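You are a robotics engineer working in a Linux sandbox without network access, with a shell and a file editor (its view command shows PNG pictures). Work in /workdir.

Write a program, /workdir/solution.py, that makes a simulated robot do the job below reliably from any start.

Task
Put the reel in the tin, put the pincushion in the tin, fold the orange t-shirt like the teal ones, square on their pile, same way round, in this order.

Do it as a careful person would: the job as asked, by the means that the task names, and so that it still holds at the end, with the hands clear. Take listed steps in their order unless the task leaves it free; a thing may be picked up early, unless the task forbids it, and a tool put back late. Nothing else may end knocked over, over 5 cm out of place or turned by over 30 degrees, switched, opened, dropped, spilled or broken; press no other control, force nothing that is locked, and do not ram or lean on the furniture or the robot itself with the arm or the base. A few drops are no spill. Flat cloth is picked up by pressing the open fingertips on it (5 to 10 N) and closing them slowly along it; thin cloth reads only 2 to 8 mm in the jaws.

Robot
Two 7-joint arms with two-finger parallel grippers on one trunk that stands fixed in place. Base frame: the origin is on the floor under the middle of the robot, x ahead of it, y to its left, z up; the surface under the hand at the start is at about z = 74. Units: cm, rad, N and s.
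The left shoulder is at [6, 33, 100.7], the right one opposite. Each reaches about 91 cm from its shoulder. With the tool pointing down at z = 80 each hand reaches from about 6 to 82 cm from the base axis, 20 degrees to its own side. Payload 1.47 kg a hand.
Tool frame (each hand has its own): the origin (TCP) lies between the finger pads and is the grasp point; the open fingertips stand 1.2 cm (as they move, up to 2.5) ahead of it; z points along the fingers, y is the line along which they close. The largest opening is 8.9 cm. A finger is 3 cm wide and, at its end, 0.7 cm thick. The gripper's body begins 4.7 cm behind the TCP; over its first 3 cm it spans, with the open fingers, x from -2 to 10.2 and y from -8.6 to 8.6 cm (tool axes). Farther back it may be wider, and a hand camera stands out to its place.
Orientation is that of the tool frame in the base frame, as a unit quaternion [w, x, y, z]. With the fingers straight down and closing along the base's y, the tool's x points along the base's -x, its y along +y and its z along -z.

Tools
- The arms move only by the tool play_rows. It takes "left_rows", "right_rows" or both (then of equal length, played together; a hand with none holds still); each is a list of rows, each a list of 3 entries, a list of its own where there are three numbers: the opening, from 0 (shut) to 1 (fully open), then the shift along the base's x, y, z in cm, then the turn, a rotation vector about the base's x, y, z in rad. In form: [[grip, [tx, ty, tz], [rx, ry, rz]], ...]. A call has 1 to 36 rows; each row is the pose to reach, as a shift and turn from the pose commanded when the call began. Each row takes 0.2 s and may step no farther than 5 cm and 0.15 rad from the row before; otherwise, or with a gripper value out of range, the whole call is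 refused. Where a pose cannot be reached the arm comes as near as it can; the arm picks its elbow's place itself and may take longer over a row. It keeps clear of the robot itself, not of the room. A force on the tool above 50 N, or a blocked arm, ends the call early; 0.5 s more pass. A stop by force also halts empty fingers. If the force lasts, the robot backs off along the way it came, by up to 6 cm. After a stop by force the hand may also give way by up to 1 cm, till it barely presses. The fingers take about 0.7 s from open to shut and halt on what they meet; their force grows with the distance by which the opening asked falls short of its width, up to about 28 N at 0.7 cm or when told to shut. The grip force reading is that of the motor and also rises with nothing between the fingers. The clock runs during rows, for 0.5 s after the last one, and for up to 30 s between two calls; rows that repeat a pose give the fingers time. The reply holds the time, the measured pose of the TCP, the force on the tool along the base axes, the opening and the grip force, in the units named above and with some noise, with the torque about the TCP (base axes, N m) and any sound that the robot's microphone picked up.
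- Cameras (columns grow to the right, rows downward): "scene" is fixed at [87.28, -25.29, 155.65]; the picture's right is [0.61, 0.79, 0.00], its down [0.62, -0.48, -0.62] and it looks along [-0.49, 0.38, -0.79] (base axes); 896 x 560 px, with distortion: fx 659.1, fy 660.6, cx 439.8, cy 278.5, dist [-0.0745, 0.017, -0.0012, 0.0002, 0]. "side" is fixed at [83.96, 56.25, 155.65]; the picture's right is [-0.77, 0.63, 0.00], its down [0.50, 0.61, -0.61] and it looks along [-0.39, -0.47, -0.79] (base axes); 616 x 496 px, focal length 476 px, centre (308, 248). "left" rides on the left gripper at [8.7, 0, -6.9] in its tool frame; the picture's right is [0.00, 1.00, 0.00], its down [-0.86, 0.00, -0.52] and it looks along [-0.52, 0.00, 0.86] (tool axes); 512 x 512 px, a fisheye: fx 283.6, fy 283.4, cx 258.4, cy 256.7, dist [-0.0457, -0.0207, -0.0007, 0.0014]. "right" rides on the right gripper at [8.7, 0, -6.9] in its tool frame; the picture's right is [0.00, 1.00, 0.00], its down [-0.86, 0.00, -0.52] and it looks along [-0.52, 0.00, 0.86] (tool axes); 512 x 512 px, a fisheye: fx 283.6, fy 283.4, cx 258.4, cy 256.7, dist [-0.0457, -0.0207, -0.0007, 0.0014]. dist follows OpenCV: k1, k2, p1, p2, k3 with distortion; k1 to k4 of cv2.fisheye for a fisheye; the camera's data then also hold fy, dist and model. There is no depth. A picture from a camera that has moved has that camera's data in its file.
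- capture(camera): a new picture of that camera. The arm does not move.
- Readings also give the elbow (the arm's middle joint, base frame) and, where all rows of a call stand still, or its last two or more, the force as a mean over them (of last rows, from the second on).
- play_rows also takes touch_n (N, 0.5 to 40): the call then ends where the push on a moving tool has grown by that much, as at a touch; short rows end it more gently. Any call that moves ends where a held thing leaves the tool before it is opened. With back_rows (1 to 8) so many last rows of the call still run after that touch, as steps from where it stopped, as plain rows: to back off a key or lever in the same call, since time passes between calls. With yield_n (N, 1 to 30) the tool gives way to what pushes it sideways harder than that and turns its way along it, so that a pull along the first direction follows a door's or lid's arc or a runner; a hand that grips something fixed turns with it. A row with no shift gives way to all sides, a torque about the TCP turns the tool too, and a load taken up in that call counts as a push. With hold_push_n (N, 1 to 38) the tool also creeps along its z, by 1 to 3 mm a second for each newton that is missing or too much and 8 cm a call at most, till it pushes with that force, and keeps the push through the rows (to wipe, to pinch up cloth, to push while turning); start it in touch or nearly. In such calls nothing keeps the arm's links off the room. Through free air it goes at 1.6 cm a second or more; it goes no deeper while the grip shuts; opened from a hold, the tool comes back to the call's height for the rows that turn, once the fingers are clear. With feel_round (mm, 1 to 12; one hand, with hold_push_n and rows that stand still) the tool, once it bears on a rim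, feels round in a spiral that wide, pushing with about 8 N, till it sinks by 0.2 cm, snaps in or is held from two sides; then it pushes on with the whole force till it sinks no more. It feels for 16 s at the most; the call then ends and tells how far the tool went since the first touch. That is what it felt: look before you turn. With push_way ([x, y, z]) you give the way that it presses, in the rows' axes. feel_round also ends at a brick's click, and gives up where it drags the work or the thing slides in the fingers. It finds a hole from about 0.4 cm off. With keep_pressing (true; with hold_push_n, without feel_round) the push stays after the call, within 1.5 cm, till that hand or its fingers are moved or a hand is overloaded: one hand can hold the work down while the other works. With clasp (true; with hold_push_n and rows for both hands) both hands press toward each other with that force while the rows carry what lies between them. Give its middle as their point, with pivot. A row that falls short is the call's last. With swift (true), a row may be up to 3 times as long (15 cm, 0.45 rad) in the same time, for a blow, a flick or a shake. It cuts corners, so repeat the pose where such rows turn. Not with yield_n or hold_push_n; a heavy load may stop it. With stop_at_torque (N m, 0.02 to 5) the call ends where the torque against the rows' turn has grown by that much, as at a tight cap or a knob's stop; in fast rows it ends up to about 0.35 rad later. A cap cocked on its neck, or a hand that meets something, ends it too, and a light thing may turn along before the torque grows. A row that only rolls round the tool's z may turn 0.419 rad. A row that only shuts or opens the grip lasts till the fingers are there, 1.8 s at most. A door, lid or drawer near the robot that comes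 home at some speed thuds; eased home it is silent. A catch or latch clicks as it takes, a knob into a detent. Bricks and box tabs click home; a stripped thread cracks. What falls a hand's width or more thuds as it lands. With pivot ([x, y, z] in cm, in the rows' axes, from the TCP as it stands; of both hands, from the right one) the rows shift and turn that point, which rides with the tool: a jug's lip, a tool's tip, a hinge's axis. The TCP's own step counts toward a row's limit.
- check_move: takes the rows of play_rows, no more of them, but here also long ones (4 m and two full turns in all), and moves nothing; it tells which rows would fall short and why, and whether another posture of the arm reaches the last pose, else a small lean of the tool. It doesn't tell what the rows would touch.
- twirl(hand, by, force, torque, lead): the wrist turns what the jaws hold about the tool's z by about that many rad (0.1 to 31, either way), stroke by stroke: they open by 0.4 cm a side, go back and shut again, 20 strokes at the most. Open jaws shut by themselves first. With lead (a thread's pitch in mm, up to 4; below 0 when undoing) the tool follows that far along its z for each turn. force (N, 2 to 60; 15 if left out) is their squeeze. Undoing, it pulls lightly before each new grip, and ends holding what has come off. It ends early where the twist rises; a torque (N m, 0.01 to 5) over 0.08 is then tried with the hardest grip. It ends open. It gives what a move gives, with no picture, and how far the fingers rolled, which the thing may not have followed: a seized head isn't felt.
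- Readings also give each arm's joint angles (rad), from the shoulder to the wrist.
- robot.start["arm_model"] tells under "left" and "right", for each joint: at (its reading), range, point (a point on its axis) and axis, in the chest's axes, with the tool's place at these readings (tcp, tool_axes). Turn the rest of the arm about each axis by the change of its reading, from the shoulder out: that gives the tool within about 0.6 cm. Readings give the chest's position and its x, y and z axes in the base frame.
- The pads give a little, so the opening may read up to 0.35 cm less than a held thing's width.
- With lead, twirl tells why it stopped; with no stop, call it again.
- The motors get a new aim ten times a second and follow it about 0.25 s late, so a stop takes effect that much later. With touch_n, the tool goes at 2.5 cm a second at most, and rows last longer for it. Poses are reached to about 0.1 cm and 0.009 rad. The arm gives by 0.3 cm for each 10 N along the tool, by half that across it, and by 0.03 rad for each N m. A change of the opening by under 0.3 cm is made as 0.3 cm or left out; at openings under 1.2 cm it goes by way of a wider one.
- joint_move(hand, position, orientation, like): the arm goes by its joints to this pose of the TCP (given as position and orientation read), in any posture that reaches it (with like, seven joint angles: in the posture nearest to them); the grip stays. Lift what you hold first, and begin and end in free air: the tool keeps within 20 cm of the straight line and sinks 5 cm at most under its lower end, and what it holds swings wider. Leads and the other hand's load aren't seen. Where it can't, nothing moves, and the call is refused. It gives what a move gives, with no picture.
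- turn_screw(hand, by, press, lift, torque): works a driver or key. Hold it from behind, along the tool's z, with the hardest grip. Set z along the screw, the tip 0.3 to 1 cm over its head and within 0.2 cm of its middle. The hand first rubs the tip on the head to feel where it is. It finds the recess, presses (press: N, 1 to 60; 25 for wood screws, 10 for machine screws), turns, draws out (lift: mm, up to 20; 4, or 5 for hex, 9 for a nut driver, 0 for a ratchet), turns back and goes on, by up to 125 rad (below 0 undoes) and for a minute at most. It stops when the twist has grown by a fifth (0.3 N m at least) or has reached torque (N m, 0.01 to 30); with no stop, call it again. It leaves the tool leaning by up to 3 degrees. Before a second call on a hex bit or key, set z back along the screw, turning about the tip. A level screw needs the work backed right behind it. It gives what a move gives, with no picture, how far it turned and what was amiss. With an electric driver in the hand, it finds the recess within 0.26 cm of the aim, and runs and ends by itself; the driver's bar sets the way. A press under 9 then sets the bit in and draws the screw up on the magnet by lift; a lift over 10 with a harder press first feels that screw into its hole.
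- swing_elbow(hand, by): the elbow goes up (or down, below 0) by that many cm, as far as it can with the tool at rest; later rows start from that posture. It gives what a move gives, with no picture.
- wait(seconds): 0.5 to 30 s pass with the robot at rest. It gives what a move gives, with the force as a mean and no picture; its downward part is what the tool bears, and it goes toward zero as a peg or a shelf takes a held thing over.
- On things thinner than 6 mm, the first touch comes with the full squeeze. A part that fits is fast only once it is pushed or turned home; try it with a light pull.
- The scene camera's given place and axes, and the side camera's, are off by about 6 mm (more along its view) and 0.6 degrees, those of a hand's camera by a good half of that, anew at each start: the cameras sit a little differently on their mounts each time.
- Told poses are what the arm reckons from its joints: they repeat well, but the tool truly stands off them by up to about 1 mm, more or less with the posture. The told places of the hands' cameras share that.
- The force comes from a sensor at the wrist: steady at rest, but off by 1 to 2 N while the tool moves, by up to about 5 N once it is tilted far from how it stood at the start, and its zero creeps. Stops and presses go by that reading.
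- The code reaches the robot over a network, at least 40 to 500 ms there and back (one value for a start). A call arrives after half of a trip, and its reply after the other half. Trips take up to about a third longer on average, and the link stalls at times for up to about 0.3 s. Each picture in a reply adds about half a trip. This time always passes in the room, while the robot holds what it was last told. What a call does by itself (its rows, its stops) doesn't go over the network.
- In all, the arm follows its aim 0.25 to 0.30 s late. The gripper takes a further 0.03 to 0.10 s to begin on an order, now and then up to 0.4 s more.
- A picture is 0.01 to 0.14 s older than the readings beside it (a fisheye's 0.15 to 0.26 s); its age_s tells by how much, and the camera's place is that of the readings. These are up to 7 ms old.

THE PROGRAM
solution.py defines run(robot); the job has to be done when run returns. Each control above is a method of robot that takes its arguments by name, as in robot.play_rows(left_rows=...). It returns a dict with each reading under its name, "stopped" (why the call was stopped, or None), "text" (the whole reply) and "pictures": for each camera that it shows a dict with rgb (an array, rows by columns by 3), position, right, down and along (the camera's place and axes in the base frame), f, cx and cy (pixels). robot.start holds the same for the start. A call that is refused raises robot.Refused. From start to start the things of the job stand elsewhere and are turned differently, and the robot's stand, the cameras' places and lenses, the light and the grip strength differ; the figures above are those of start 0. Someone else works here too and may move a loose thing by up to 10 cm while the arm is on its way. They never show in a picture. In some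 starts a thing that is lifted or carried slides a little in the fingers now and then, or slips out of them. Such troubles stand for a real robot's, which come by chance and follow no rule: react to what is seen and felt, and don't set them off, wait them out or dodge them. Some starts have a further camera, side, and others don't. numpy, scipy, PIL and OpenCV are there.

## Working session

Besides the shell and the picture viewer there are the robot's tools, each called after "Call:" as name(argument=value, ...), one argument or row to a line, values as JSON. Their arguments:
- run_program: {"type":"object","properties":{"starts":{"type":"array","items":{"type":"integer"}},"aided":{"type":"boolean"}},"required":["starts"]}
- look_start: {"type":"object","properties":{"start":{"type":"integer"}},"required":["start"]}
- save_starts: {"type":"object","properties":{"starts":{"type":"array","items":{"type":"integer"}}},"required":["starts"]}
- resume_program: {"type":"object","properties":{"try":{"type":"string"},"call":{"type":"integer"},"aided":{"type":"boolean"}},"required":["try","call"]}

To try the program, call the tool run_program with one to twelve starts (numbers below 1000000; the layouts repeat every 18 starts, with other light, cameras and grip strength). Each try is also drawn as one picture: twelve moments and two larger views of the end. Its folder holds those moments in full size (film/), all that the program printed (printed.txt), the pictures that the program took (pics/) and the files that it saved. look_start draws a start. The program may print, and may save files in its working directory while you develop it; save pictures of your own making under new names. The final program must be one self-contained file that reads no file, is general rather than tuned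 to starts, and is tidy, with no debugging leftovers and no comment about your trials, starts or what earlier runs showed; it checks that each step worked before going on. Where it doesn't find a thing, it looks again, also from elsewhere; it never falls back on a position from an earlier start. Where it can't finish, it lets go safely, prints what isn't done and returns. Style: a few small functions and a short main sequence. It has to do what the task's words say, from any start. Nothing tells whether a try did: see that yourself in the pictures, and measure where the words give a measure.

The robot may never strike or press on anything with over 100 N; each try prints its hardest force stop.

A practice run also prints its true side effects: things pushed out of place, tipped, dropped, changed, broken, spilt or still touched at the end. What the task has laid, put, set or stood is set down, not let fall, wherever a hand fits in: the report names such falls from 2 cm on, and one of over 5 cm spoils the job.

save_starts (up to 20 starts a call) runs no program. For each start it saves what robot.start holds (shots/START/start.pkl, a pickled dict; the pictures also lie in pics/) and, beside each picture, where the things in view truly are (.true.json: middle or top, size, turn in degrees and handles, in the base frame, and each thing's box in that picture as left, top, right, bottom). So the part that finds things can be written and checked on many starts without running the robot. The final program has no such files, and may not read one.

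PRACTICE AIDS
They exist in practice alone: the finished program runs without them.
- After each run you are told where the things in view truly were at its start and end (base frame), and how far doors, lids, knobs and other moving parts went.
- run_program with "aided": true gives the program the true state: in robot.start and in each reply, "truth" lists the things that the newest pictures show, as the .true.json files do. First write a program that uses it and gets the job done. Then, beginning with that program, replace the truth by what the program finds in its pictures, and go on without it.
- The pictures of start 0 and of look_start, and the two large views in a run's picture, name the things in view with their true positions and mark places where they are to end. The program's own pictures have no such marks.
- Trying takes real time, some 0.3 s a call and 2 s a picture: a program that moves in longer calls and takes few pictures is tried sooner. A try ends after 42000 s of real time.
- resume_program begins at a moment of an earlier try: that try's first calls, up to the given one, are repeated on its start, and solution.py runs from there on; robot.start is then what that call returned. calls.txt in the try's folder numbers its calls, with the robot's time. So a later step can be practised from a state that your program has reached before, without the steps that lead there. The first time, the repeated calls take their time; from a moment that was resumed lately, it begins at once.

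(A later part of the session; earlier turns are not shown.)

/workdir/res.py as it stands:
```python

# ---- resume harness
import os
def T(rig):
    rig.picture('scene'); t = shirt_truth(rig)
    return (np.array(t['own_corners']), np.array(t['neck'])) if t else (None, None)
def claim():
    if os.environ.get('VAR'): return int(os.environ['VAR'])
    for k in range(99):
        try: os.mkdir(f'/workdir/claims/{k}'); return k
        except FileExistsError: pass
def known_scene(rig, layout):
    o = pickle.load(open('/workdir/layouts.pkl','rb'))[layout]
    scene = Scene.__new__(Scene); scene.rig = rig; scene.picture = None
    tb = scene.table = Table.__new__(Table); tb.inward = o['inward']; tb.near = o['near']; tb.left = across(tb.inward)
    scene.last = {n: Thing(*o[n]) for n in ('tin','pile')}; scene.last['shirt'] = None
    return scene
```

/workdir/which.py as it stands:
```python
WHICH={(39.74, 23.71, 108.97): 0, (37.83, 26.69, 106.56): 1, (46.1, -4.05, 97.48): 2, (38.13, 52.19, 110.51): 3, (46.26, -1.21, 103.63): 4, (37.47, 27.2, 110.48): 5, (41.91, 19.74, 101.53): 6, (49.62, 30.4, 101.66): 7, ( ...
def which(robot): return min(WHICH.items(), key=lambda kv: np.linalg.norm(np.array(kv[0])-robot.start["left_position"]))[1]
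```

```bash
    count = 2 + int(gap(here.origin, there.origin) / 6 + abs(angle(here.way, there.way)) / 25)
    rig.move({hand: [pose(here.toward(there, share), clearance) for share in np.linspace(0, 1, count)]}, step=2)
    rig.move({hand: (rig.place(hand) + 6 * UP, None, None)})


def lies_flat(scene, frame, cloth, rim):
    """Whether the shirt lies face down with its body smooth and its shoulders out."""
    q = frame.local(rim)
    body = np.abs(outside(FLAT, q[q[:, 0] < 22]))
    view = Map(scene.picture, frame.spot(24), 14, .3)
    shoulders = [extent(frame, cloth, frame.way, side, 2) for side in (-6, 6)]
    out = all(along > 39 or scene.table.depth(frame.spot(along, side)) < 1 for along, side in zip(shoulders, (-6, 6)))
    return len(body) > 60 and np.percentile(body, 85) < 2 and out and view.area(view.colour('yellow')) < 10


def lay_out(rig, scene, first, lane):
    """Bring the shirt from its heap to lie flat and face down in the lane; returns its frame and its points."""
    now, toward, laid = None, None, False
    for _ in range(8):
        if now is None:
            now = first if open_by_sleeves(rig, scene, first, toward) else None
            toward, laid = scene.table.left, False
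            continue
        cloth, rim = look_at_shirt(scene, now.spot(24), height=48 if laid else 40)
        if laid:
            frame = fit(FLAT, rim, lane.moved(shortfall(lane)))
            if lies_flat(scene, frame, cloth, rim):
                break
        corners = hem_corners(cloth, rim, -now.way)
        if corners is None:
            now = None
        elif lay_by_hem(rig, corners, now, lane):
            now, laid = lane, True
    else:
        raise Failed('the shirt could not be laid out flat')
    short = lane.local(frame.origin)[0]
    if short > 2.5:
        slide(rig, frame.moved(4), frame.moved(3 - short))
        cloth, rim = look_at_shirt(scene, lane.spot(24))
        frame = fit(FLAT, rim, frame.moved(-short))
    return frame, cloth
E
cat > src/f_fold.py <<'E'


# ---------------------------------------------------------------- folding

SLEEVE_GRIP, SLEEVE_DRAW, SLEEVE_OVER = 4., 2., 0.
CREASE = 9.2        # how far from the middle line the sides are folded


def half_widths(frame, cloth, sign, stations):
    return np.array([extent(frame, cloth, sign * frame.left, -sign * along) for along in stations])


def fold_side(rig, table, frame, cloth, sign):
    """Turn one side of the shirt in by its sleeve; drawing it toward the collar brings the hem's corner along."""
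    stations, inward, depth = np.arange(24, 37, .5), -sign * frame.left, 3.
    widths = half_widths(frame, cloth, sign, stations)
    along = min(stations[np.argmax(widths > min(19, widths.max() - 1))] + SLEEVE_GRIP, stations[widths.argmax()])
    edge = frame.spot(along, sign * np.interp(along, stations, widths))
    if table.inward @ inward > .5:
        edge = edge + inward * max(3.2 - table.depth(edge), 0)
    start = edge + depth * inward
    end = edge + inward * (2 * (abs(frame.local(edge)[1]) - CREASE) - depth - 1.3) + SLEEVE_DRAW * frame.way
    hand = handiest(start, end)
    camera = beside(hand, (start + end) / 2, inward)
    if not pinch(rig, {hand: (edge, inward, camera)}, depth):
        return
    way = []
    for turn in np.radians([35, 70, 105, 140, 180]):
        share = (1 - np.cos(turn)) / 2
        p = start + (end + SLEEVE_OVER * inward - start) * share
        way.append(touching(hand, p, .36 * gap(start, end) * np.sin(turn) + 1.8 * share, camera))
    if SLEEVE_OVER:
        way.append(touching(hand, end, 1.8, camera))
    rig.move({hand: way}, step=3.6)
    let_go(rig, {hand: 3.5 * inward})


def see_strip(scene, frame):
    """The frame and the points of the shirt with its sides folded in."""
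    cloth, _ = look_at_shirt(scene, frame.spot(24), height=46, lift=.7)
    box = rectangle(cloth, frame.way)
    middle = Frame(box.middle, box.way)
    return middle.moved(-extent(middle, cloth, -box.way, 0, 2)), cloth


def fold_sides(rig, scene, frame, cloth):
    """Fold both sides in; returns the frame and the points of the strip."""
    signs = -1, 1
    for _ in range(3):
        for sign in signs:
            fold_side(rig, scene.table, frame, cloth, sign)
        strip, cloth = see_strip(scene, frame)
        signs = [sign for sign in (-1, 1) if half_widths(frame, cloth, sign, range(24, 37)).max() > CREASE + 5]
        if not signs:
            return strip, cloth
    raise Failed('the sides of the shirt are not folded in')


def pull_in(frame):
    """How far the strip must be drawn toward its collar so that both hands reach its hem."""
    return next((pull for pull in range(4, 22) if stretch(frame, pull - 3, 13.6) < 84), 22)


def folding_cost(scene, frame):
    """How far a place of the strip falls short of letting both hands fold it."""
    pull = pull_in(frame)
    overhang = -min(scene.table.depth(frame.spot(along, side)) for along in (0, 46) for side in (-9, 9))
    crowding = 1 - min(room(frame.moved(min(pull - 5, 0)), STRIP, scene.last[name]) for name in ('tin', 'pile'))
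    reaches = stretch(frame, pull - 3, 13.6) - 84, stretch(frame, 41, 13.6) - 80, stretch(frame, 39 + pull, 13.6) - 84
    return sum(max(excess, 0) for excess in (overhang, crowding, *reaches))


def place_strip(rig, scene, frame, cloth, lane):
    """Slide the strip to where its shoulders lie on the table and both hands can fold it."""
    for _ in range(3):
        if folding_cost(scene, frame) < .5:
            break
        goal = min((Frame(frame.spot(along, side), lane.way) for along in range(-14, 15) for side in range(-18, 19, 2)),
                   key=lambda f: 9 * max(folding_cost(scene, Frame(f.origin - 1.5 * scene.table.inward, f.way)), folding_cost(scene, f))
                   + .3 * gap(f.origin, frame.origin) + .2 * pull_in(f))
        if gap(goal.origin, frame.origin) < 1.5:
            break
        slide(rig, frame.moved(18), goal.moved(18))
        frame, cloth = see_strip(scene, goal)
    return frame, cloth


def fold_across(rig, frame, cloth):
    """Bring the shoulders over onto the hem; returns the frame of the folded shirt, pointing to its collar, or None."""
    pull, depth, ahead = pull_in(frame), 3., -frame.way
    tops = {hand: extent(frame, cloth, frame.way, -6.8 * SIDE[hand]) for hand in HANDS}
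    paths, cameras = {}, {}
    for hand, top in tops.items():
        start = frame.spot(top - depth, -6.8 * SIDE[hand])
        back = start - (pull - 2.5) * ahead
        end = frame.spot(pull + np.mean([*tops.values()]) - top + depth - 2.2, -6.8 * SIDE[hand])
        paths[hand] = [(start, 2), (back, 9), (back + .25 * (end - back), 13), (back + .7 * (end - back), 9), (end, 2.6)]
        outer = -SIDE[hand] * frame.left
        cameras[hand] = outer if all(abs(angle(outward(hand, p), outer)) < 156 for p in (back, end)) else -outer
    if not pinch(rig, {hand: (paths[hand][0][0] - depth * ahead, ahead, cameras[hand]) for hand in HANDS}, depth, 6):
        return None
    rig.move({hand: [carrying(hand, p, clearance, cameras[hand]) for p, clearance in paths[hand]] for hand in HANDS}, step=3.2)
    let_go(rig, dict.fromkeys(HANDS, 4 * ahead - .6 * UP))
    return Frame(frame.spot(pull + 11), ahead)


def see_bundle(scene, frame, hand=None):
    """The frame at the middle of the folded shirt, its rectangle and its points."""
    cloth, _ = look_at_shirt(scene, frame.origin, hand, 38, 1.2)
    box = rectangle(cloth, frame.way)
    return Frame(box.middle, box.way), box, cloth


def fold(rig, scene, frame, cloth, lane):
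    """Fold the flat shirt; returns the frame at the middle of the bundle."""
    frame, cloth = fold_sides(rig, scene, frame, cloth)
    for _ in range(3):
        frame, cloth = place_strip(rig, scene, frame, cloth, lane)
        bundle = fold_across(rig, frame, cloth)
        if bundle:
            return bundle
        frame, cloth = see_strip(scene, frame)
    raise Failed('the shoulders of the shirt could not be gripped')
E
cat > src/g_pile.py <<'E'


# ---------------------------------------------------------------- onto the pile

PILE_HEIGHT = 4.2
RUN_UP = 29.        # how far the folded shirt is drawn from beside the pile
TRAIL = 6.          # a shirt drawn by its right edge follows like a trailer with its axle so far left of its middle
DRAW_LIFT, DRAW_EXTRA, DRAW_GRIP, DRAW_SCOOP = 11.3, 2.3, 3.3, 15


def run_up(scene, pile):
    """The frame on the pile's left from which the folded shirt is drawn onto it: parallel, unless there is no room."""
    for turn in sorted(range(-24, 25, 3), key=abs):
        way = turned(pile.way, turn)
        frame = Frame(pile.spot(0, TRAIL) + RUN_UP * turned(pile.left, turn / 2) - TRAIL * across(way), way)
        outline = Thing(frame.origin, way, 22, 19).outline()
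        if scene.table.depth(outline).min() > -4 and scene.last['tin'].distance(outline).min() > 0 and radius(frame.origin) < 83:
            return frame
    return Frame(pile.spot(0, RUN_UP), pile.way)


def trailing(here, there, share):
    """The frame of a shirt that is drawn by its right edge, at a share of its way."""
    ends = [frame.spot(0, TRAIL) for frame in (here, there)]
    path = CubicHermiteSpline([0, 1], ends, [-frame.left * gap(*ends) for frame in (here, there)])
    way = across(path(share, 1))
    return Frame(path(share) - TRAIL * across(way), way)


def draw_onto_pile(rig, frame, cloth, pile):
    """Lift the folded shirt's right edge and draw it over the pile, so that little of its weight slides on it."""
    grip = extent(frame, cloth, -frame.left, 0, 1.5) - DRAW_GRIP
    if not pinch(rig, {'right': (frame.spot(0, -grip - DRAW_GRIP), frame.left, frame.way)}, DRAW_GRIP, DRAW_SCOOP):
        return False
    goal = Frame(pile.spot(0, -DRAW_EXTRA), pile.way)
    length, way = gap(frame.origin, goal.origin), []
    for far, clearance in [(2.5, 5), (8, DRAW_LIFT - .8), (14, DRAW_LIFT), (21, DRAW_LIFT), (length - 3.2, DRAW_LIFT),
                           (length - 1, PILE_HEIGHT + 4.3), (length, PILE_HEIGHT + 1.2)]:
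        now = trailing(frame, goal, far / length)
        way.append(touching('right', now.spot(0, -grip), clearance, now.way, 15))
    rig.move({'right': way}, step=2.8)
    let_go(rig, {'right': -4 * pile.left + .3 * UP})
    return True


def put_on_pile(rig, scene, frame):
    for attempt in range(7):
        frame, box, cloth = see_bundle(scene, frame, 'right' if attempt else None)
        if box.length > 30 or box.width > 27:
            raise Failed('the shirt did not stay folded')
        pile = see('pile', scene.picture, scene.table, scene.last['pile'].middle) or scene.find('pile')
        scene.last['pile'], pile = pile, Frame(pile.middle, pile.way)
        goal = run_up(scene, pile)
        if attempt < 4 and (gap(frame.origin, goal.origin) > 2.5 or abs(angle(frame.way, goal.way)) > 7):
            slide(rig, frame, goal)
            frame = goal
        elif draw_onto_pile(rig, frame, cloth, pile):
            return pile
    raise Failed('the folded shirt could not be put on the pile')


def check_pile(scene, pile):
    cloth, _ = look_at_shirt(scene, pile.origin, 'right', 42, PILE_HEIGHT + 1.2)
    return rectangle(cloth, pile.way)
E
cat > src/z_main.py <<'E'


# ---------------------------------------------------------------- the job

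def put_down(rig, scene):
    """Lower whatever the hands hold onto the table, open them and lift them clear."""
    for hand in HANDS:
        if not rig.jaws[hand] and rig.opening(hand) > .1:
            camera = rig.turn(hand).apply([1, 0, 0]) + 1e-3 * outward(hand, rig.place(hand))
            spot = free_spot(scene, hand) if rig.place(hand)[2] > TABLE + 14 else rig.place(hand)
            rig.move({hand: [carrying(hand, spot, height, camera) for height in (max(rig.place(hand)[2] - TABLE, 9), 9)]})
            rig.move({hand: carrying(hand, spot, .5, camera)}, step=1.5, touch_n=4)
            let_go(rig, {hand: 0 * UP}, 6)


def fold_shirt(rig, scene):
    scene.find('pile')
    first, lane = choose_lanes(scene)
    home = scene.find('tin').middle
    try:
        clear_lanes(rig, scene, first, lane)
        frame, cloth = lay_out(rig, scene, first, lane)
        pile = put_on_pile(rig, scene, fold(rig, scene, frame, cloth, lane))
        check_pile(scene, pile)
    finally:
        put_down(rig, scene)
        return_tin(rig, scene, home)


def run(robot):
    rig, scene = Rig(robot), None
    to_do = ['put the reel in the tin', 'put the pincushion in the tin', 'fold the shirt onto the pile']
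    try:
        scene = Scene(rig)
        for name in ('reel', 'pincushion'):
            put_in_tin(rig, scene, name)
            to_do.pop(0)
        fold_shirt(rig, scene)
    except (Failed, robot.Refused) as trouble:
        print(f"Not done: {', '.join(to_do)} ({trouble}).")
        if scene:
            put_down(rig, scene)
    rig.move({hand: rig.rest(hand) for hand in HANDS})
E
sed -i 's/^from scipy.optimize import least_squares/from scipy.interpolate import CubicHermiteSpline\nfrom scipy.optimize import least_squares/' src/a_motion.py
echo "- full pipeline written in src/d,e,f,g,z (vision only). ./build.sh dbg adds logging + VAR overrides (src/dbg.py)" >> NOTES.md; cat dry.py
```

```text
import sys,os,pickle,numpy as np
sys.path.insert(0,'/workdir');os.makedirs('/tmp/dry',exist_ok=True);os.chdir('/tmp/dry')
from fake import Fake
import json,glob
L=pickle.load(open('/workdir/layouts.pkl','rb'))
src=open('/workdir/solution.py').read()
for i in map(int,sys.argv[1:]):
    G={};exec(compile(src,'solution.py','exec'),G);o=L[i];R=Fake(i)
    tb=G['Table'].__new__(G['Table']);tb.inward=o['inward'];tb.near=o['near'];tb.left=G['across'](tb.inward);G['Table']=lambda p:tb
    things={n:G['Thing'](*o[n]) for n in('tin','pile')};G['put_in_tin']=lambda *a:None
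    sh=[t for f in glob.glob(f'/workdir/shots/{i}/pics/*.true.json') for t in json.load(open(f))['things'] if t['name'].startswith('orange')][0]
    things['shirt']=G['Thing'](np.array(sh['centre']),tb.inward,20,20)
    def find(s,n,hand=None): s.last.update(things);s.view(things[n].middle,40,hand);return things[n]
    G['Scene'].find=find;G['see']=lambda *a,**k:None
    st=G['slide_tin']
    def slide(rig,scene,goal): st(rig,scene,goal);print('slide',(goal-things['tin'].middle).round(1));things['tin'].middle=goal
    G['slide_tin']=slide
    def ff(scene,toward=None):
        if toward is not None: return S['lane'].spot(34,0),toward
        scene.find('shirt');s=np.array(sh['own_corners'][3]);w=G['level'](s-sh['centre']);return G['at'](s,75)-w*.5,w
    G['find_flap']=ff
    S={'poly':np.array(sh['corners']),'f':None,'top':None};R.paint=lambda:[(S['poly'],(200,100,40))]
    G['lowest_tip0']=G['lowest_tip']
    def lt(rig,top):
        S['top']=top;S['poly']=[top,top+[-5,8,-30],top+[-1,-1,-39],top+[3,-8,-30]];t=G['lowest_tip0'](rig,top)
        if os.environ.get('V'):print('tip err',(t-S['poly'][2]).round(1))
        return t
    G['lowest_tip']=lt
    la=G['look_at_shirt'];H=G['HALF'];cl=G['choose_lane']
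    def choose(scene): S['lane']=cl(scene);return S['lane']
    G['choose_lane']=choose
    def look(scene,target,*a,**k):
        who=sys._getframe(1).f_code.co_name;lane=S['lane'];h=H
        S['f']=G['Frame'](lane.spot(23 if who[:4]=='pull' else 0,.5),lane.way+.03*lane.left)
        if who=='fold_sides' and k: h=np.array([(0,9),(43,9.3),(41,0)])
        if who=='transfer':
            h=np.array([(20,9),(42,9.3),(41,0)])
            if sys._getframe(1).f_locals['V'][4]=='C':h=np.array([(0,9),(22,9.3),(21,0)])
        S['poly']=[S['f'].spot(a,b)+[0,0,.6] for a,b in np.concatenate([h,h[-2::-1]*(1,-1)])];return la(scene,target,*a,**k)
    G['look_at_shirt']=look
    def T(rig):
        f=S['f']
        if f is None:
            t=S['top'] if S['top'] is not None else np.zeros(3);return np.array([t+9,t+[7,-5,-43],t+[-1,-1,-39],G['HANG']]),t
        return np.array([f.spot(0,-16),f.spot(0,16),f.spot(30,25),f.spot(30,-25)]),f.spot(40,0)
    G['T']=T
    G['run'](R);G['LOG'].flush();print('==',i,'t',round(R.t))
    prev=''
    for l in open('log.txt'):
        if '!!' in l: print(prev[:62],l.strip()[5:170])
        elif l[0]!='#' and 'TEXT' not in l and os.environ.get('V'): print(l.strip())
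        prev=l
```

```bash
cd /workdir && ls && ls src && wc -l src/*.py && cat build.sh
```

```text
build.sh
cam.py
claims
dry.py
dryres.py
exp.py
fake.py
kin.py
lay.py
layouts.pkl
layouts.py
lib0.py
lib1.py
log.txt
mont.py
old
ortho.py
pics
res.py
runs
seq.py
shots
solution.py
src
stage.py
start0
t.py
t2.py
tv.py
view
which.py
a_motion.py
b_vision.py
c_tin.py
d_shape.py
dbg.py
e_air.py
f_fold.py
g_pile.py
z_main.py
  319 src/a_motion.py
  200 src/b_vision.py
  169 src/c_tin.py
  164 src/d_shape.py
   31 src/dbg.py
  274 src/e_air.py
  123 src/f_fold.py
   64 src/g_pile.py
   43 src/z_main.py
 1387 total
#!/bin/bash
# build.sh exp|res|dbg|final
cd /workdir
if [ "$1" = exp ]; then cat src/[a-y]_*.py src/dbg.py which.py res.py exp.py > solution.py; rm -rf claims; mkdir claims; chmod 777 claims
elif [ "$1" = dbg ]; then cat src/[a-z]_*.py src/dbg.py > solution.py
else cat src/[a-z]_*.py > solution.py; fi
python3 -c "import ast;ast.parse(open('/workdir/solution.py').read())"
```

```bash
cd /workdir && cat src/a_motion.py src/b_vision.py
```

```text
"""Put the reel and the pincushion in the tin, then fold the orange t-shirt onto the teal pile.

Lengths are in cm in the base frame; tilts and rolls are in degrees.
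"""
from itertools import product

import cv2
import numpy as np
from scipy import ndimage
from scipy.interpolate import CubicHermiteSpline
from scipy.optimize import least_squares
from scipy.spatial.transform import Rotation as Rot

HANDS = ('left', 'right')
OTHER = {'left': 'right', 'right': 'left'}
SIDE = {'left': 1, 'right': -1}
SHOULDER = {h: np.array([6., 33. * SIDE[h], 100.7]) for h in HANDS}
UP = np.array([0., 0., 1.])
TABLE = 74.          # height of the table top
OPEN = 8.88          # widest opening of the jaws
TIPS = 2.4           # how far nearly shut fingertips stand ahead of the TCP
REACH = 63.          # farthest that the wrist is taken from the shoulder


class Failed(Exception):
    """A step didn't work."""


# ---------------------------------------------------------------- geometry

def unit(v):
    v = np.asarray(v, float)
    return v / (np.linalg.norm(v) + 1e-12)


def at(p, z):
    return np.array([p[0], p[1], z], float)


def level(v):
    return unit(at(v, 0))


def across(v):
    """The level direction a quarter turn to the left of v."""
    return level([-v[1], v[0]])


def turned(v, degrees):
    return Rot.from_rotvec(UP * np.radians(degrees)).apply(v)


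def angle(a, b):
    """By how many degrees the level direction b lies to the left of a."""
    return np.degrees(np.arctan2(across(a) @ b, level(a) @ b))


def gap(a, b):
    return float(np.hypot(a[0] - b[0], a[1] - b[1]))


def outward(hand, p):
    return level(at(p, 0) - SHOULDER[hand])


def nearest_hand(*points):
    return min(HANDS, key=lambda h: max(gap(p, SHOULDER[h]) for p in points))


def handiest(*points):
    """The hand that is least stretched or cramped at the points."""
    return min(HANDS, key=lambda h: max(abs(gap(p, SHOULDER[h]) - 55) for p in points))


def wrist_axes(hand, p, z):
    """Tool axes for the direction z with the last joint in mid range: camera outside or on top."""
    x = unit(np.cross(z, across(outward(hand, p - 24.7 * z))))
    return np.stack([x, np.cross(z, x), z], 1)


def wrist(hand, p, z):
    """The wrist's place as seen from the shoulder."""
    return p - 24.7 * z - 7.6 * wrist_axes(hand, p, z)[:, 0] - SHOULDER[hand]


def lean(way, tilt):
    return np.sin(np.radians(tilt)) * level(way) - np.cos(np.radians(tilt)) * UP


def at_ease(hand, p, z):
    """Whether the arm is neither stretched nor cramped with the tool at p, pointing along z."""
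    w = wrist(hand, p, z)
    return 28 < np.linalg.norm(w) < REACH and w @ outward(hand, p) > 22


def least_tilt(hand, p, way, wish=0):
    """The lean toward way that is nearest to wish and leaves the arm at ease, or None."""
    tilts = sorted(range(-44, 91, 2), key=lambda t: abs(t - wish))
    return next((tilt for tilt in tilts if at_ease(hand, p, lean(way, tilt))), None)


def rolled(hand, p, z, roll):
    return Rot.from_matrix(wrist_axes(hand, p, z)) * Rot.from_rotvec([0, 0, np.radians(roll)])


def roll_of(hand, p, turn):
    axes = turn.as_matrix()
    x = wrist_axes(hand, p, axes[:, 2]).T @ axes[:, 0]
    return np.degrees(np.arctan2(x[1], x[0]))


def facing(hand, p, tilt=0):
    """Tool orientation at p that leans away from the shoulder by tilt, or as the reach needs it."""
    needed = least_tilt(hand, p, outward(hand, p), tilt)
    if needed is None:
        needed = 60 if gap(p, SHOULDER[hand]) > 50 else -44
    return rolled(hand, p, lean(outward(hand, p), needed), 0)


def squared(hand, p, camera, way, tilt=0):
    """Orientation with the camera on the given side, leaning toward way by tilt or as the reach needs it."""
    needed = least_tilt(hand, p, way, tilt)
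    if needed is None:
        return None
    z = lean(way, needed)
    x = Rot.from_rotvec(across(way) * -np.radians(needed)).apply(level(camera))
    return Rot.from_matrix(np.stack([x, np.cross(z, x), z], 1))


def beside(hand, p, closing):
    """The camera's side, away from the shoulder, for jaws that close along the given line."""
    return across(closing) * (1 if across(closing) @ outward(hand, p) >= 0 else -1)


def upright(hand, p, closing, tilt=0):
    """Orientation with both fingertips level, closing along the given line, leaning only for reach."""
    way = beside(hand, p, closing)
    return squared(hand, p, way, way, tilt)


def slanted(hand, p, camera, scoop=0):
    """Orientation with the camera on the given side and the tool pointing to its left by about scoop, or None."""
    camera, side = level(camera), across(camera)
    for slope, tilt in sorted(product(range(-60, 61, 3), range(-24, 71, 3)), key=lambda t: 2.5 * abs(t[0] - scoop) + abs(t[1])):
        down = lean(side, slope)
        z = np.cos(np.radians(tilt)) * down + np.sin(np.radians(tilt)) * camera
        if at_ease(hand, p, z):
            y = np.cross(down, camera)
            return Rot.from_matrix(np.stack([np.cross(y, z), y, z], 1))
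    return None


def in_reach(hand, p, turn):
    """The pose, leant outward about the fingertips if the arm would not reach it otherwise."""
    tips, nudge = p + TIPS * turn.apply(UP), Rot.from_rotvec(across(outward(hand, p)) * -.02)
    for _ in range(50):
        stretch = [np.linalg.norm(wrist(hand, p, t.apply(UP))) for t in (turn, nudge * turn)]
        if stretch[0] < REACH + .5 or stretch[1] > stretch[0]:
            break
        turn = nudge * turn
        p = tips - TIPS * turn.apply(UP)
    return p, turn


def tips_at(p, turn, clearance):
    """The TCP's place when the nearly shut fingertips are so far above the table at p."""
    x, y, z = turn.as_matrix().T
    knuckles = .6 + 5.8 * abs(y[2]) - 7 * abs(z[2])
    return at(p, TABLE + max(clearance + .8 * abs(x[2]) + .7 * abs(y[2]), knuckles)) - TIPS * z


def carrying(hand, p, clearance, camera):
    """A waypoint with the fingertips so far above p, or as near as they get, and the camera on the given side."""
    way = outward(hand, p)
    for back in range(40):
        turn = squared(hand, at(p - back * way, TABLE + clearance + TIPS), camera, way)
        if turn is not None:
            return tips_at(p - back * way, turn, clearance), turn, None
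    raise Failed('a place is out of reach')


def touching(hand, p, clearance, camera, scoop=0):
    """Like carrying, but with both fingertips level, or the left-pointing slope given by scoop, where reach allows."""
    turn = slanted(hand, at(p, TABLE + clearance + TIPS), camera, scoop)
    return carrying(hand, p, clearance, camera) if turn is None else (tips_at(p, turn, clearance), turn, None)


def elbow_up(hand, p, tilt):
    """Joint angles for p with the elbow on top and the tool leaning outward."""
    way = outward(hand, p)
    w = wrist(hand, p, lean(way, tilt))
    upper, fore = 29.77, 35.13
    bend = np.arccos(np.clip((w @ w - upper ** 2 - fore ** 2) / (2 * upper * fore), -1, 1))
    q2 = np.arctan2(w @ way, w[2]) - np.arctan2(fore * np.sin(bend), upper + fore * np.cos(bend)) - .177
    q4 = bend + .4
    return [-SIDE[hand] * np.arctan2(way[1], way[0]), q2, 0., q4, 0., np.pi - np.radians(tilt) - q2 - q4, 0.]


def between(hand, a, b, t):
    """The pose at the share t of the way from a to b, with lean and roll blended as the arm sees them."""
    def plane(p):
        return np.stack([outward(hand, p), across(outward(hand, p)), UP], 1)

    p = a[0] + (b[0] - a[0]) * t
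    za, zb = (plane(pose[0]).T @ pose[1].apply(UP) for pose in (a, b))
    ra, rb = roll_of(hand, a[0], a[1]), roll_of(hand, b[0], b[1])
    return p, rolled(hand, p, plane(p) @ unit(za + (zb - za) * t), ra + (rb - ra) * t), a[2] + (b[2] - a[2]) * t


# ---------------------------------------------------------------- the robot

class Rig:
    """Moves the hands through waypoints (place, orientation, opening in cm); None keeps a value."""

    def __init__(self, robot):
        self.robot = robot
        self.state = dict(robot.start)
        self.jaws = {h: 0. if robot.start[h + '_finger_force'] > 8 else self.opening(h) for h in HANDS}

    def call(self, tool, **arguments):
        reply = getattr(self.robot, tool)(**arguments)
        self.state.update(reply)
        return reply

    def place(self, hand):
        return np.array(self.state[hand + '_position'], float)

    def turn(self, hand):
        return Rot.from_quat(np.roll(self.state[hand + '_orientation'], -1))

    def opening(self, hand):
        return self.state[hand + '_opening']

    def force(self, hand):
        return np.array(self.state[hand + '_contact_force'], float)

    def picture(self, camera):
        picture = dict(self.call('capture', camera=camera)['pictures'][camera])
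        picture['jaws'] = self.opening(camera) if camera in HANDS else None
        return picture

    def unwind(self, hand, p, tilt):
        """Go by the joints to p, with the elbow up and the wrist in mid range."""
        turn = rolled(hand, p, lean(outward(hand, p), tilt), 0)
        self.call('joint_move', hand=hand, position=p.tolist(), orientation=np.roll(turn.as_quat(), 1).tolist(),
                  like=[float(q) for q in elbow_up(hand, p, tilt)])

    def raise_elbow(self, hand):
        """Bring the elbow back on top if it has drifted to a side."""
        way = level(wrist(hand, self.place(hand), self.turn(hand).apply(UP)))
        if abs((np.array(self.state[hand + '_elbow']) - SHOULDER[hand]) @ across(way)) > 8:
            self.call('swing_elbow', hand=hand, by=10)

    def _rows(self, ways, step, turn):
        now = {h: (self.place(h), self.turn(h), self.jaws[h]) for h in ways}
        poses = {h: [now[h]] for h in ways}
        for k in range(max(map(len, ways.values()))):
            aims, count = {}, 1
            for hand, way in ways.items():
                point = way[k] if k < len(way) else (None, None, None)
                p, aim, jaws = (old if new is None else new for old, new in zip(now[hand], point))
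                aims[hand] = (*in_reach(hand, p, aim), jaws)
                count = max(count, *point[3:], int(np.ceil(np.linalg.norm(aims[hand][0] - now[hand][0]) / step)))
            for _ in range(8):
                legs = {h: [now[h]] + [between(h, now[h], aims[h], (i + 1) / count) for i in range(count)] for h in ways}
                widest = max((b[1] * a[1].inv()).magnitude() for leg in legs.values() for a, b in zip(leg, leg[1:]))
                if widest <= turn:
                    break
                count = min(max(count + 1, int(count * widest / turn)), 72)
            for hand in ways:
                poses[hand] += legs[hand][1:]
            now = aims
        return poses

    def move(self, ways, step=4.8, **options):
        """Play the waypoints of one or both hands; a fourth entry is a leg's least number of rows.

        Returns True if the hands got there without a stop.
        """
        ways = {h: way if isinstance(way, list) else [way] for h, way in ways.items()}
        poses = self._rows(ways, step, .43 if options.get('swift') else .143)
        for first in range(0, max(map(len, poses.values())) - 1, 36):
            rows = {}
            for hand, path in poses.items():
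                p0, turn0, _ = path[first]
                part = path[first + 1:first + 37]
                rows[hand + '_rows'] = [[float(np.clip(jaws / OPEN, 0, 1)), (p - p0).tolist(),
                                         (turn * turn0.inv()).as_rotvec().tolist()] for p, turn, jaws in part]
                self.jaws[hand] = part[-1][2]
            if self.call('play_rows', **rows, **options)['stopped']:
                return False
        return all(np.linalg.norm(self.place(h) - poses[h][-1][0]) < 1.5 for h in ways)

    def travel(self, hand, p, turn, jaws=None):
        """Waypoints that take a hand to p over everything on the table."""
        here, safe = self.place(hand), TABLE + 15
        way = [(at(here, safe), None, None)] if here[2] < safe - 2 and gap(here, p) > 4 else []
        if p[2] < safe - 2 and gap(here, p) > 4:
            way.append((at(p, safe), turn, jaws))
        return way + [(p, turn, jaws)]

    def rest(self, hand):
        """Waypoints that take a hand out of the other's way."""
        p = np.array([37., 36. if hand == 'left' else -44., 120.])
        return self.travel(hand, p, facing(hand, p), OPEN)

    def reach(self, aims):
        """Take hands to their aims (place, orientation, opening); a hand without one, which is empty, makes room."""
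        ways = {hand: self.travel(hand, *aim) for hand, aim in aims.items()}
        for hand, aim in aims.items():
            other = OTHER[hand]
            if other not in aims and gap(self.place(other), self.rest(other)[-1][0]) > 5:
                ways[other] = self.rest(other)
                if gap(self.place(other), aim[0]) < 35:
                    ways[hand] = [(None, None, None)] * len(ways[other]) + ways[hand]
        arrived = self.move(ways)
        for hand in ways:
            self.raise_elbow(hand)
        return arrived

# ---------------------------------------------------------------- seeing

HUES = {'orange': (12, 34, .4), 'red': (-15, 11, .42), 'blue': (205, 245, .33), 'teal': (150, 192, .25),
        'yellow': (36, 70, .25)}     # from, to, least saturation


def project(picture, points):
    """Pixel columns and rows of points, and whether the camera has a free view of them."""
    axes = np.array([picture['right'], picture['down'], picture['along']], 'f4')
    x, y, z = np.moveaxis((points - np.array(picture['position'])).astype('f4') @ axes.T, -1, 0)
    k = picture.get('dist', np.zeros(5))
    if picture.get('model') == 'fisheye':
        r = np.hypot(x, y) + 1e-6
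        theta = np.arctan2(r, z)
        scale = theta * np.polyval([*k[3::-1], 1], theta ** 2) / r
        u, v = x * scale, y * scale
        between_fingers = (np.abs(u) < .29) & (v < .5) & ((picture.get('jaws') or 0) > 8.5)
        free = (theta < 1.) & ((v < .06) | between_fingers)
    else:
        u, v = x / np.maximum(z, 1), y / np.maximum(z, 1)
        r2 = np.minimum(u * u + v * v, 2)
        scale = np.polyval([k[4], k[1], k[0], 1], r2)
        u, v, free = u * scale, v * scale, (z > 1) & (r2 < 1.2)
    u, v = u * picture['f'] + picture['cx'], v * picture.get('fy', picture['f']) + picture['cy']
    height, width = picture['rgb'].shape[:2]
    return u.astype('f4'), v.astype('f4'), free & (u > 1) & (v > 1) & (u < width - 2) & (v < height - 2)


class Map:
    """A picture redrawn to scale on a square of a plane, level unless other axes are given."""

    def __init__(self, picture, middle, half, cell, rows=(1, 0, 0), columns=(0, 1, 0)):
        self.cell, self.axes = cell, np.array([rows, columns], float)
        self.origin = middle - half * self.axes.sum(0)
        size = int(2 * half / cell) + 1
        self.points = self.spot(np.moveaxis(np.indices((size, size)), 0, -1))
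        u, v, self.seen = project(picture, self.points)
        self.rgb = cv2.remap(picture['rgb'], u, v, cv2.INTER_LINEAR)
        hsv = cv2.cvtColor(cv2.blur(self.rgb.astype('f4') / 255, (2, 2)), cv2.COLOR_RGB2HSV)
        self.hue, self.saturation, self.value = (hsv[..., 0] + 30) % 360 - 30, hsv[..., 1], hsv[..., 2]

    def spot(self, index):
        return self.origin + np.asarray(index) @ self.axes * self.cell

    def sample(self, image, points):
        index = (points - self.origin) @ self.axes.T / self.cell
        return ndimage.map_coordinates(image.astype('f4'), np.moveaxis(index, -1, 0), order=1)

    def colour(self, name):
        low, high, strength = HUES[name]
        return (self.hue > low) & (self.hue < high) & (self.saturation > strength) & (self.value > .1) & self.seen

    def morph(self, mask, operation, width):
        size = int(width / self.cell) | 1
        disc = cv2.getStructuringElement(cv2.MORPH_ELLIPSE, (size, size))
        return cv2.morphologyEx(mask.astype('u1'), operation, disc) > 0

    def area(self, mask):
        return mask.sum() * self.cell ** 2

    def blobs(self, mask, least, most=np.inf):
        """The filled patches of a mask with an area in the given range, largest first."""
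        labels, _ = ndimage.label(ndimage.binary_fill_holes(mask))
        areas = np.bincount(labels.ravel()) * self.cell ** 2
        return [labels == i for i in np.argsort(-areas) if i and least < areas[i] < most]

    def whole(self, mask):
        """Whether a patch lies entirely within what was seen."""
        rim = ndimage.binary_dilation(mask, iterations=2)
        return self.seen[rim].all() and not (rim[[0, -1]].any() or rim[:, [0, -1]].any())

    def box(self, mask):
        """Middle, long direction, length and width of the smallest rectangle round a patch."""
        middle, (a, b), turn = cv2.minAreaRect(np.argwhere(mask).astype('f4'))
        turn = np.radians(turn if a >= b else turn + 90)
        return Thing(self.spot(middle), np.array([np.cos(turn), np.sin(turn)]) @ self.axes,
                     (max(a, b) + .5) * self.cell, (min(a, b) + .5) * self.cell)


class Thing:
    """A rectangle on the table."""

    def __init__(self, middle, way, length, width):
        self.middle, self.way, self.length, self.width = middle, way, length, width

    def distance(self, points):
        """How far points lie outside the rectangle (below 0: inside)."""
        offset = points - self.middle
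        along = np.abs(offset @ self.way) - self.length / 2
        side = np.abs(offset @ across(self.way)) - self.width / 2
        return np.hypot(np.maximum(along, 0), np.maximum(side, 0)) + np.minimum(np.maximum(along, side), 0)

    def outline(self):
        grid = np.linspace(-.5, .5, 5)
        return np.array([self.middle + a * self.length * self.way + b * self.width * across(self.way)
                         for a in grid for b in grid if .5 in (abs(a), abs(b))])


class Table:
    """The table's near edge: the longest straight step from bright floor to dark top."""

    def __init__(self, pictures):
        points, darker = [], []
        for picture in pictures:
            view = Map(picture, np.array([50., -15., TABLE]), 80, .5)
            slope = np.stack(np.gradient(cv2.GaussianBlur(np.log(view.value + .03), (0, 0), 1.5)), -1)
            steep = np.linalg.norm(slope, axis=-1)
            strong = ndimage.binary_erosion(view.seen, iterations=5) & (steep > .035) & ~view.morph(
                view.saturation > .4, cv2.MORPH_DILATE, 4)
            points.append(view.points[strong][:, :2])
            darker.append(-slope[strong] / steep[strong][:, None])
        points, darker = np.concatenate(points), np.concatenate(darker)
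        best = 0
        for turn in np.radians(np.arange(-65, 65.1, .5)):
            way = np.array([np.cos(turn), np.sin(turn)])
            votes, depths = np.histogram(points[darker @ way > .97] @ way, np.arange(28, 70, .5))
            votes = ndimage.gaussian_filter1d(votes.astype(float), 2)
            if votes.max() > best:
                best, self.inward, self.near = votes.max(), at(way, 0), depths[votes.argmax()] + .25
        if not best:
            raise Failed("the table's edge was not found")
        self.left = across(self.inward)

    def depth(self, points):
        return points @ self.inward - self.near

    def spot(self, sideways, depth, height=0.):
        return self.left * sideways + self.inward * (self.near + depth) + UP * (TABLE + height)

    def covers(self, points):
        return (self.depth(points) > -2) & (self.depth(points) < 66)


def see_small(view, on_table, colour):
    """The reel (orange, with pale ends) or the pincushion (red, on a pale base)."""
    coloured = view.colour(colour) & on_table
    if colour == 'red':
        found = view.blobs(view.morph(coloured, cv2.MORPH_OPEN, 1.2), 5, 30)
    else:
        least = view.rgb.min(-1)
        pale = (least > 1.35 * np.median(least[on_table & view.seen])) & on_table
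        shirt = view.morph(view.morph(coloured, cv2.MORPH_CLOSE, .6), cv2.MORPH_OPEN, 5)
        coloured &= ~view.morph(shirt, cv2.MORPH_DILATE, 1)
        pale &= view.morph(coloured, cv2.MORPH_DILATE, 2)
        found = view.blobs(view.morph(view.morph(coloured | pale, cv2.MORPH_CLOSE, .6), cv2.MORPH_OPEN, 1.6), 5, 30)
        found = [b for b in found if view.area(b & pale) > .35 and view.area(b & coloured) > 2]
        found.sort(key=lambda b: -view.area(b & pale))
    return next((view.box(b) for b in found if view.whole(b)), None)


def see_tin(view, on_table):
    mask = view.morph(view.colour('blue') & on_table, cv2.MORPH_CLOSE, 1.5)
    found = view.blobs(view.morph(mask, cv2.MORPH_OPEN, .8), 90, 280)
    return next((view.box(b) for b in found if view.whole(b)), None)


def see_pile(view, on_table):
    """The teal pile, with its direction toward the collar."""
    found = view.blobs(view.morph(view.colour('teal') & on_table, cv2.MORPH_OPEN, 2), 250, 800)
    if not found or not view.whole(found[0]):
        return None
    pile = view.box(found[0])
    shade = np.log(view.value + .03)
    marks = np.abs(ndimage.gaussian_filter(shade, .3 / view.cell) - ndimage.gaussian_filter(shade, 1. / view.cell))
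    ends = [Thing(pile.middle + sign * 5.5 * pile.way, pile.way, 6, 11).distance(view.points) < 0 for sign in (1, -1)]
    if marks[ends[1]].mean() > marks[ends[0]].mean():
        pile.way = -pile.way
    return pile


def see_shirt(view, on_table):
    """The patch that the orange shirt covers, or None."""
    mask = view.morph(view.colour('orange') & on_table, cv2.MORPH_CLOSE, .8)
    found = view.blobs(view.morph(mask, cv2.MORPH_OPEN, .8), 120)
    return found[0] if found else None


def see_heap(view, on_table):
    mask = see_shirt(view, on_table)
    return view.box(mask) if mask is not None and view.whole(mask) else None


SEEN_AT = {'reel': 1.6, 'pincushion': 2.2, 'tin': 3.2, 'pile': 4., 'shirt': 1.}    # height of each outline


def see(name, picture, table, near=None):
    """Find a thing in a picture, near a given place or anywhere on the table; None if it isn't there."""
    z = TABLE + SEEN_AT[name]
    if near is None:
        view = Map(picture, at(picture['position'], z), 55, .25)
    else:
        view = Map(picture, at(near, z), 34 if name in ('pile', 'shirt') else 22, .15)
    on_table = table.covers(view.points) & view.seen
    if not on_table.any():
        return None
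    if name in ('reel', 'pincushion'):
        return see_small(view, on_table, 'orange' if name == 'reel' else 'red')
    return {'tin': see_tin, 'pile': see_pile, 'shirt': see_heap}[name](view, on_table)
```

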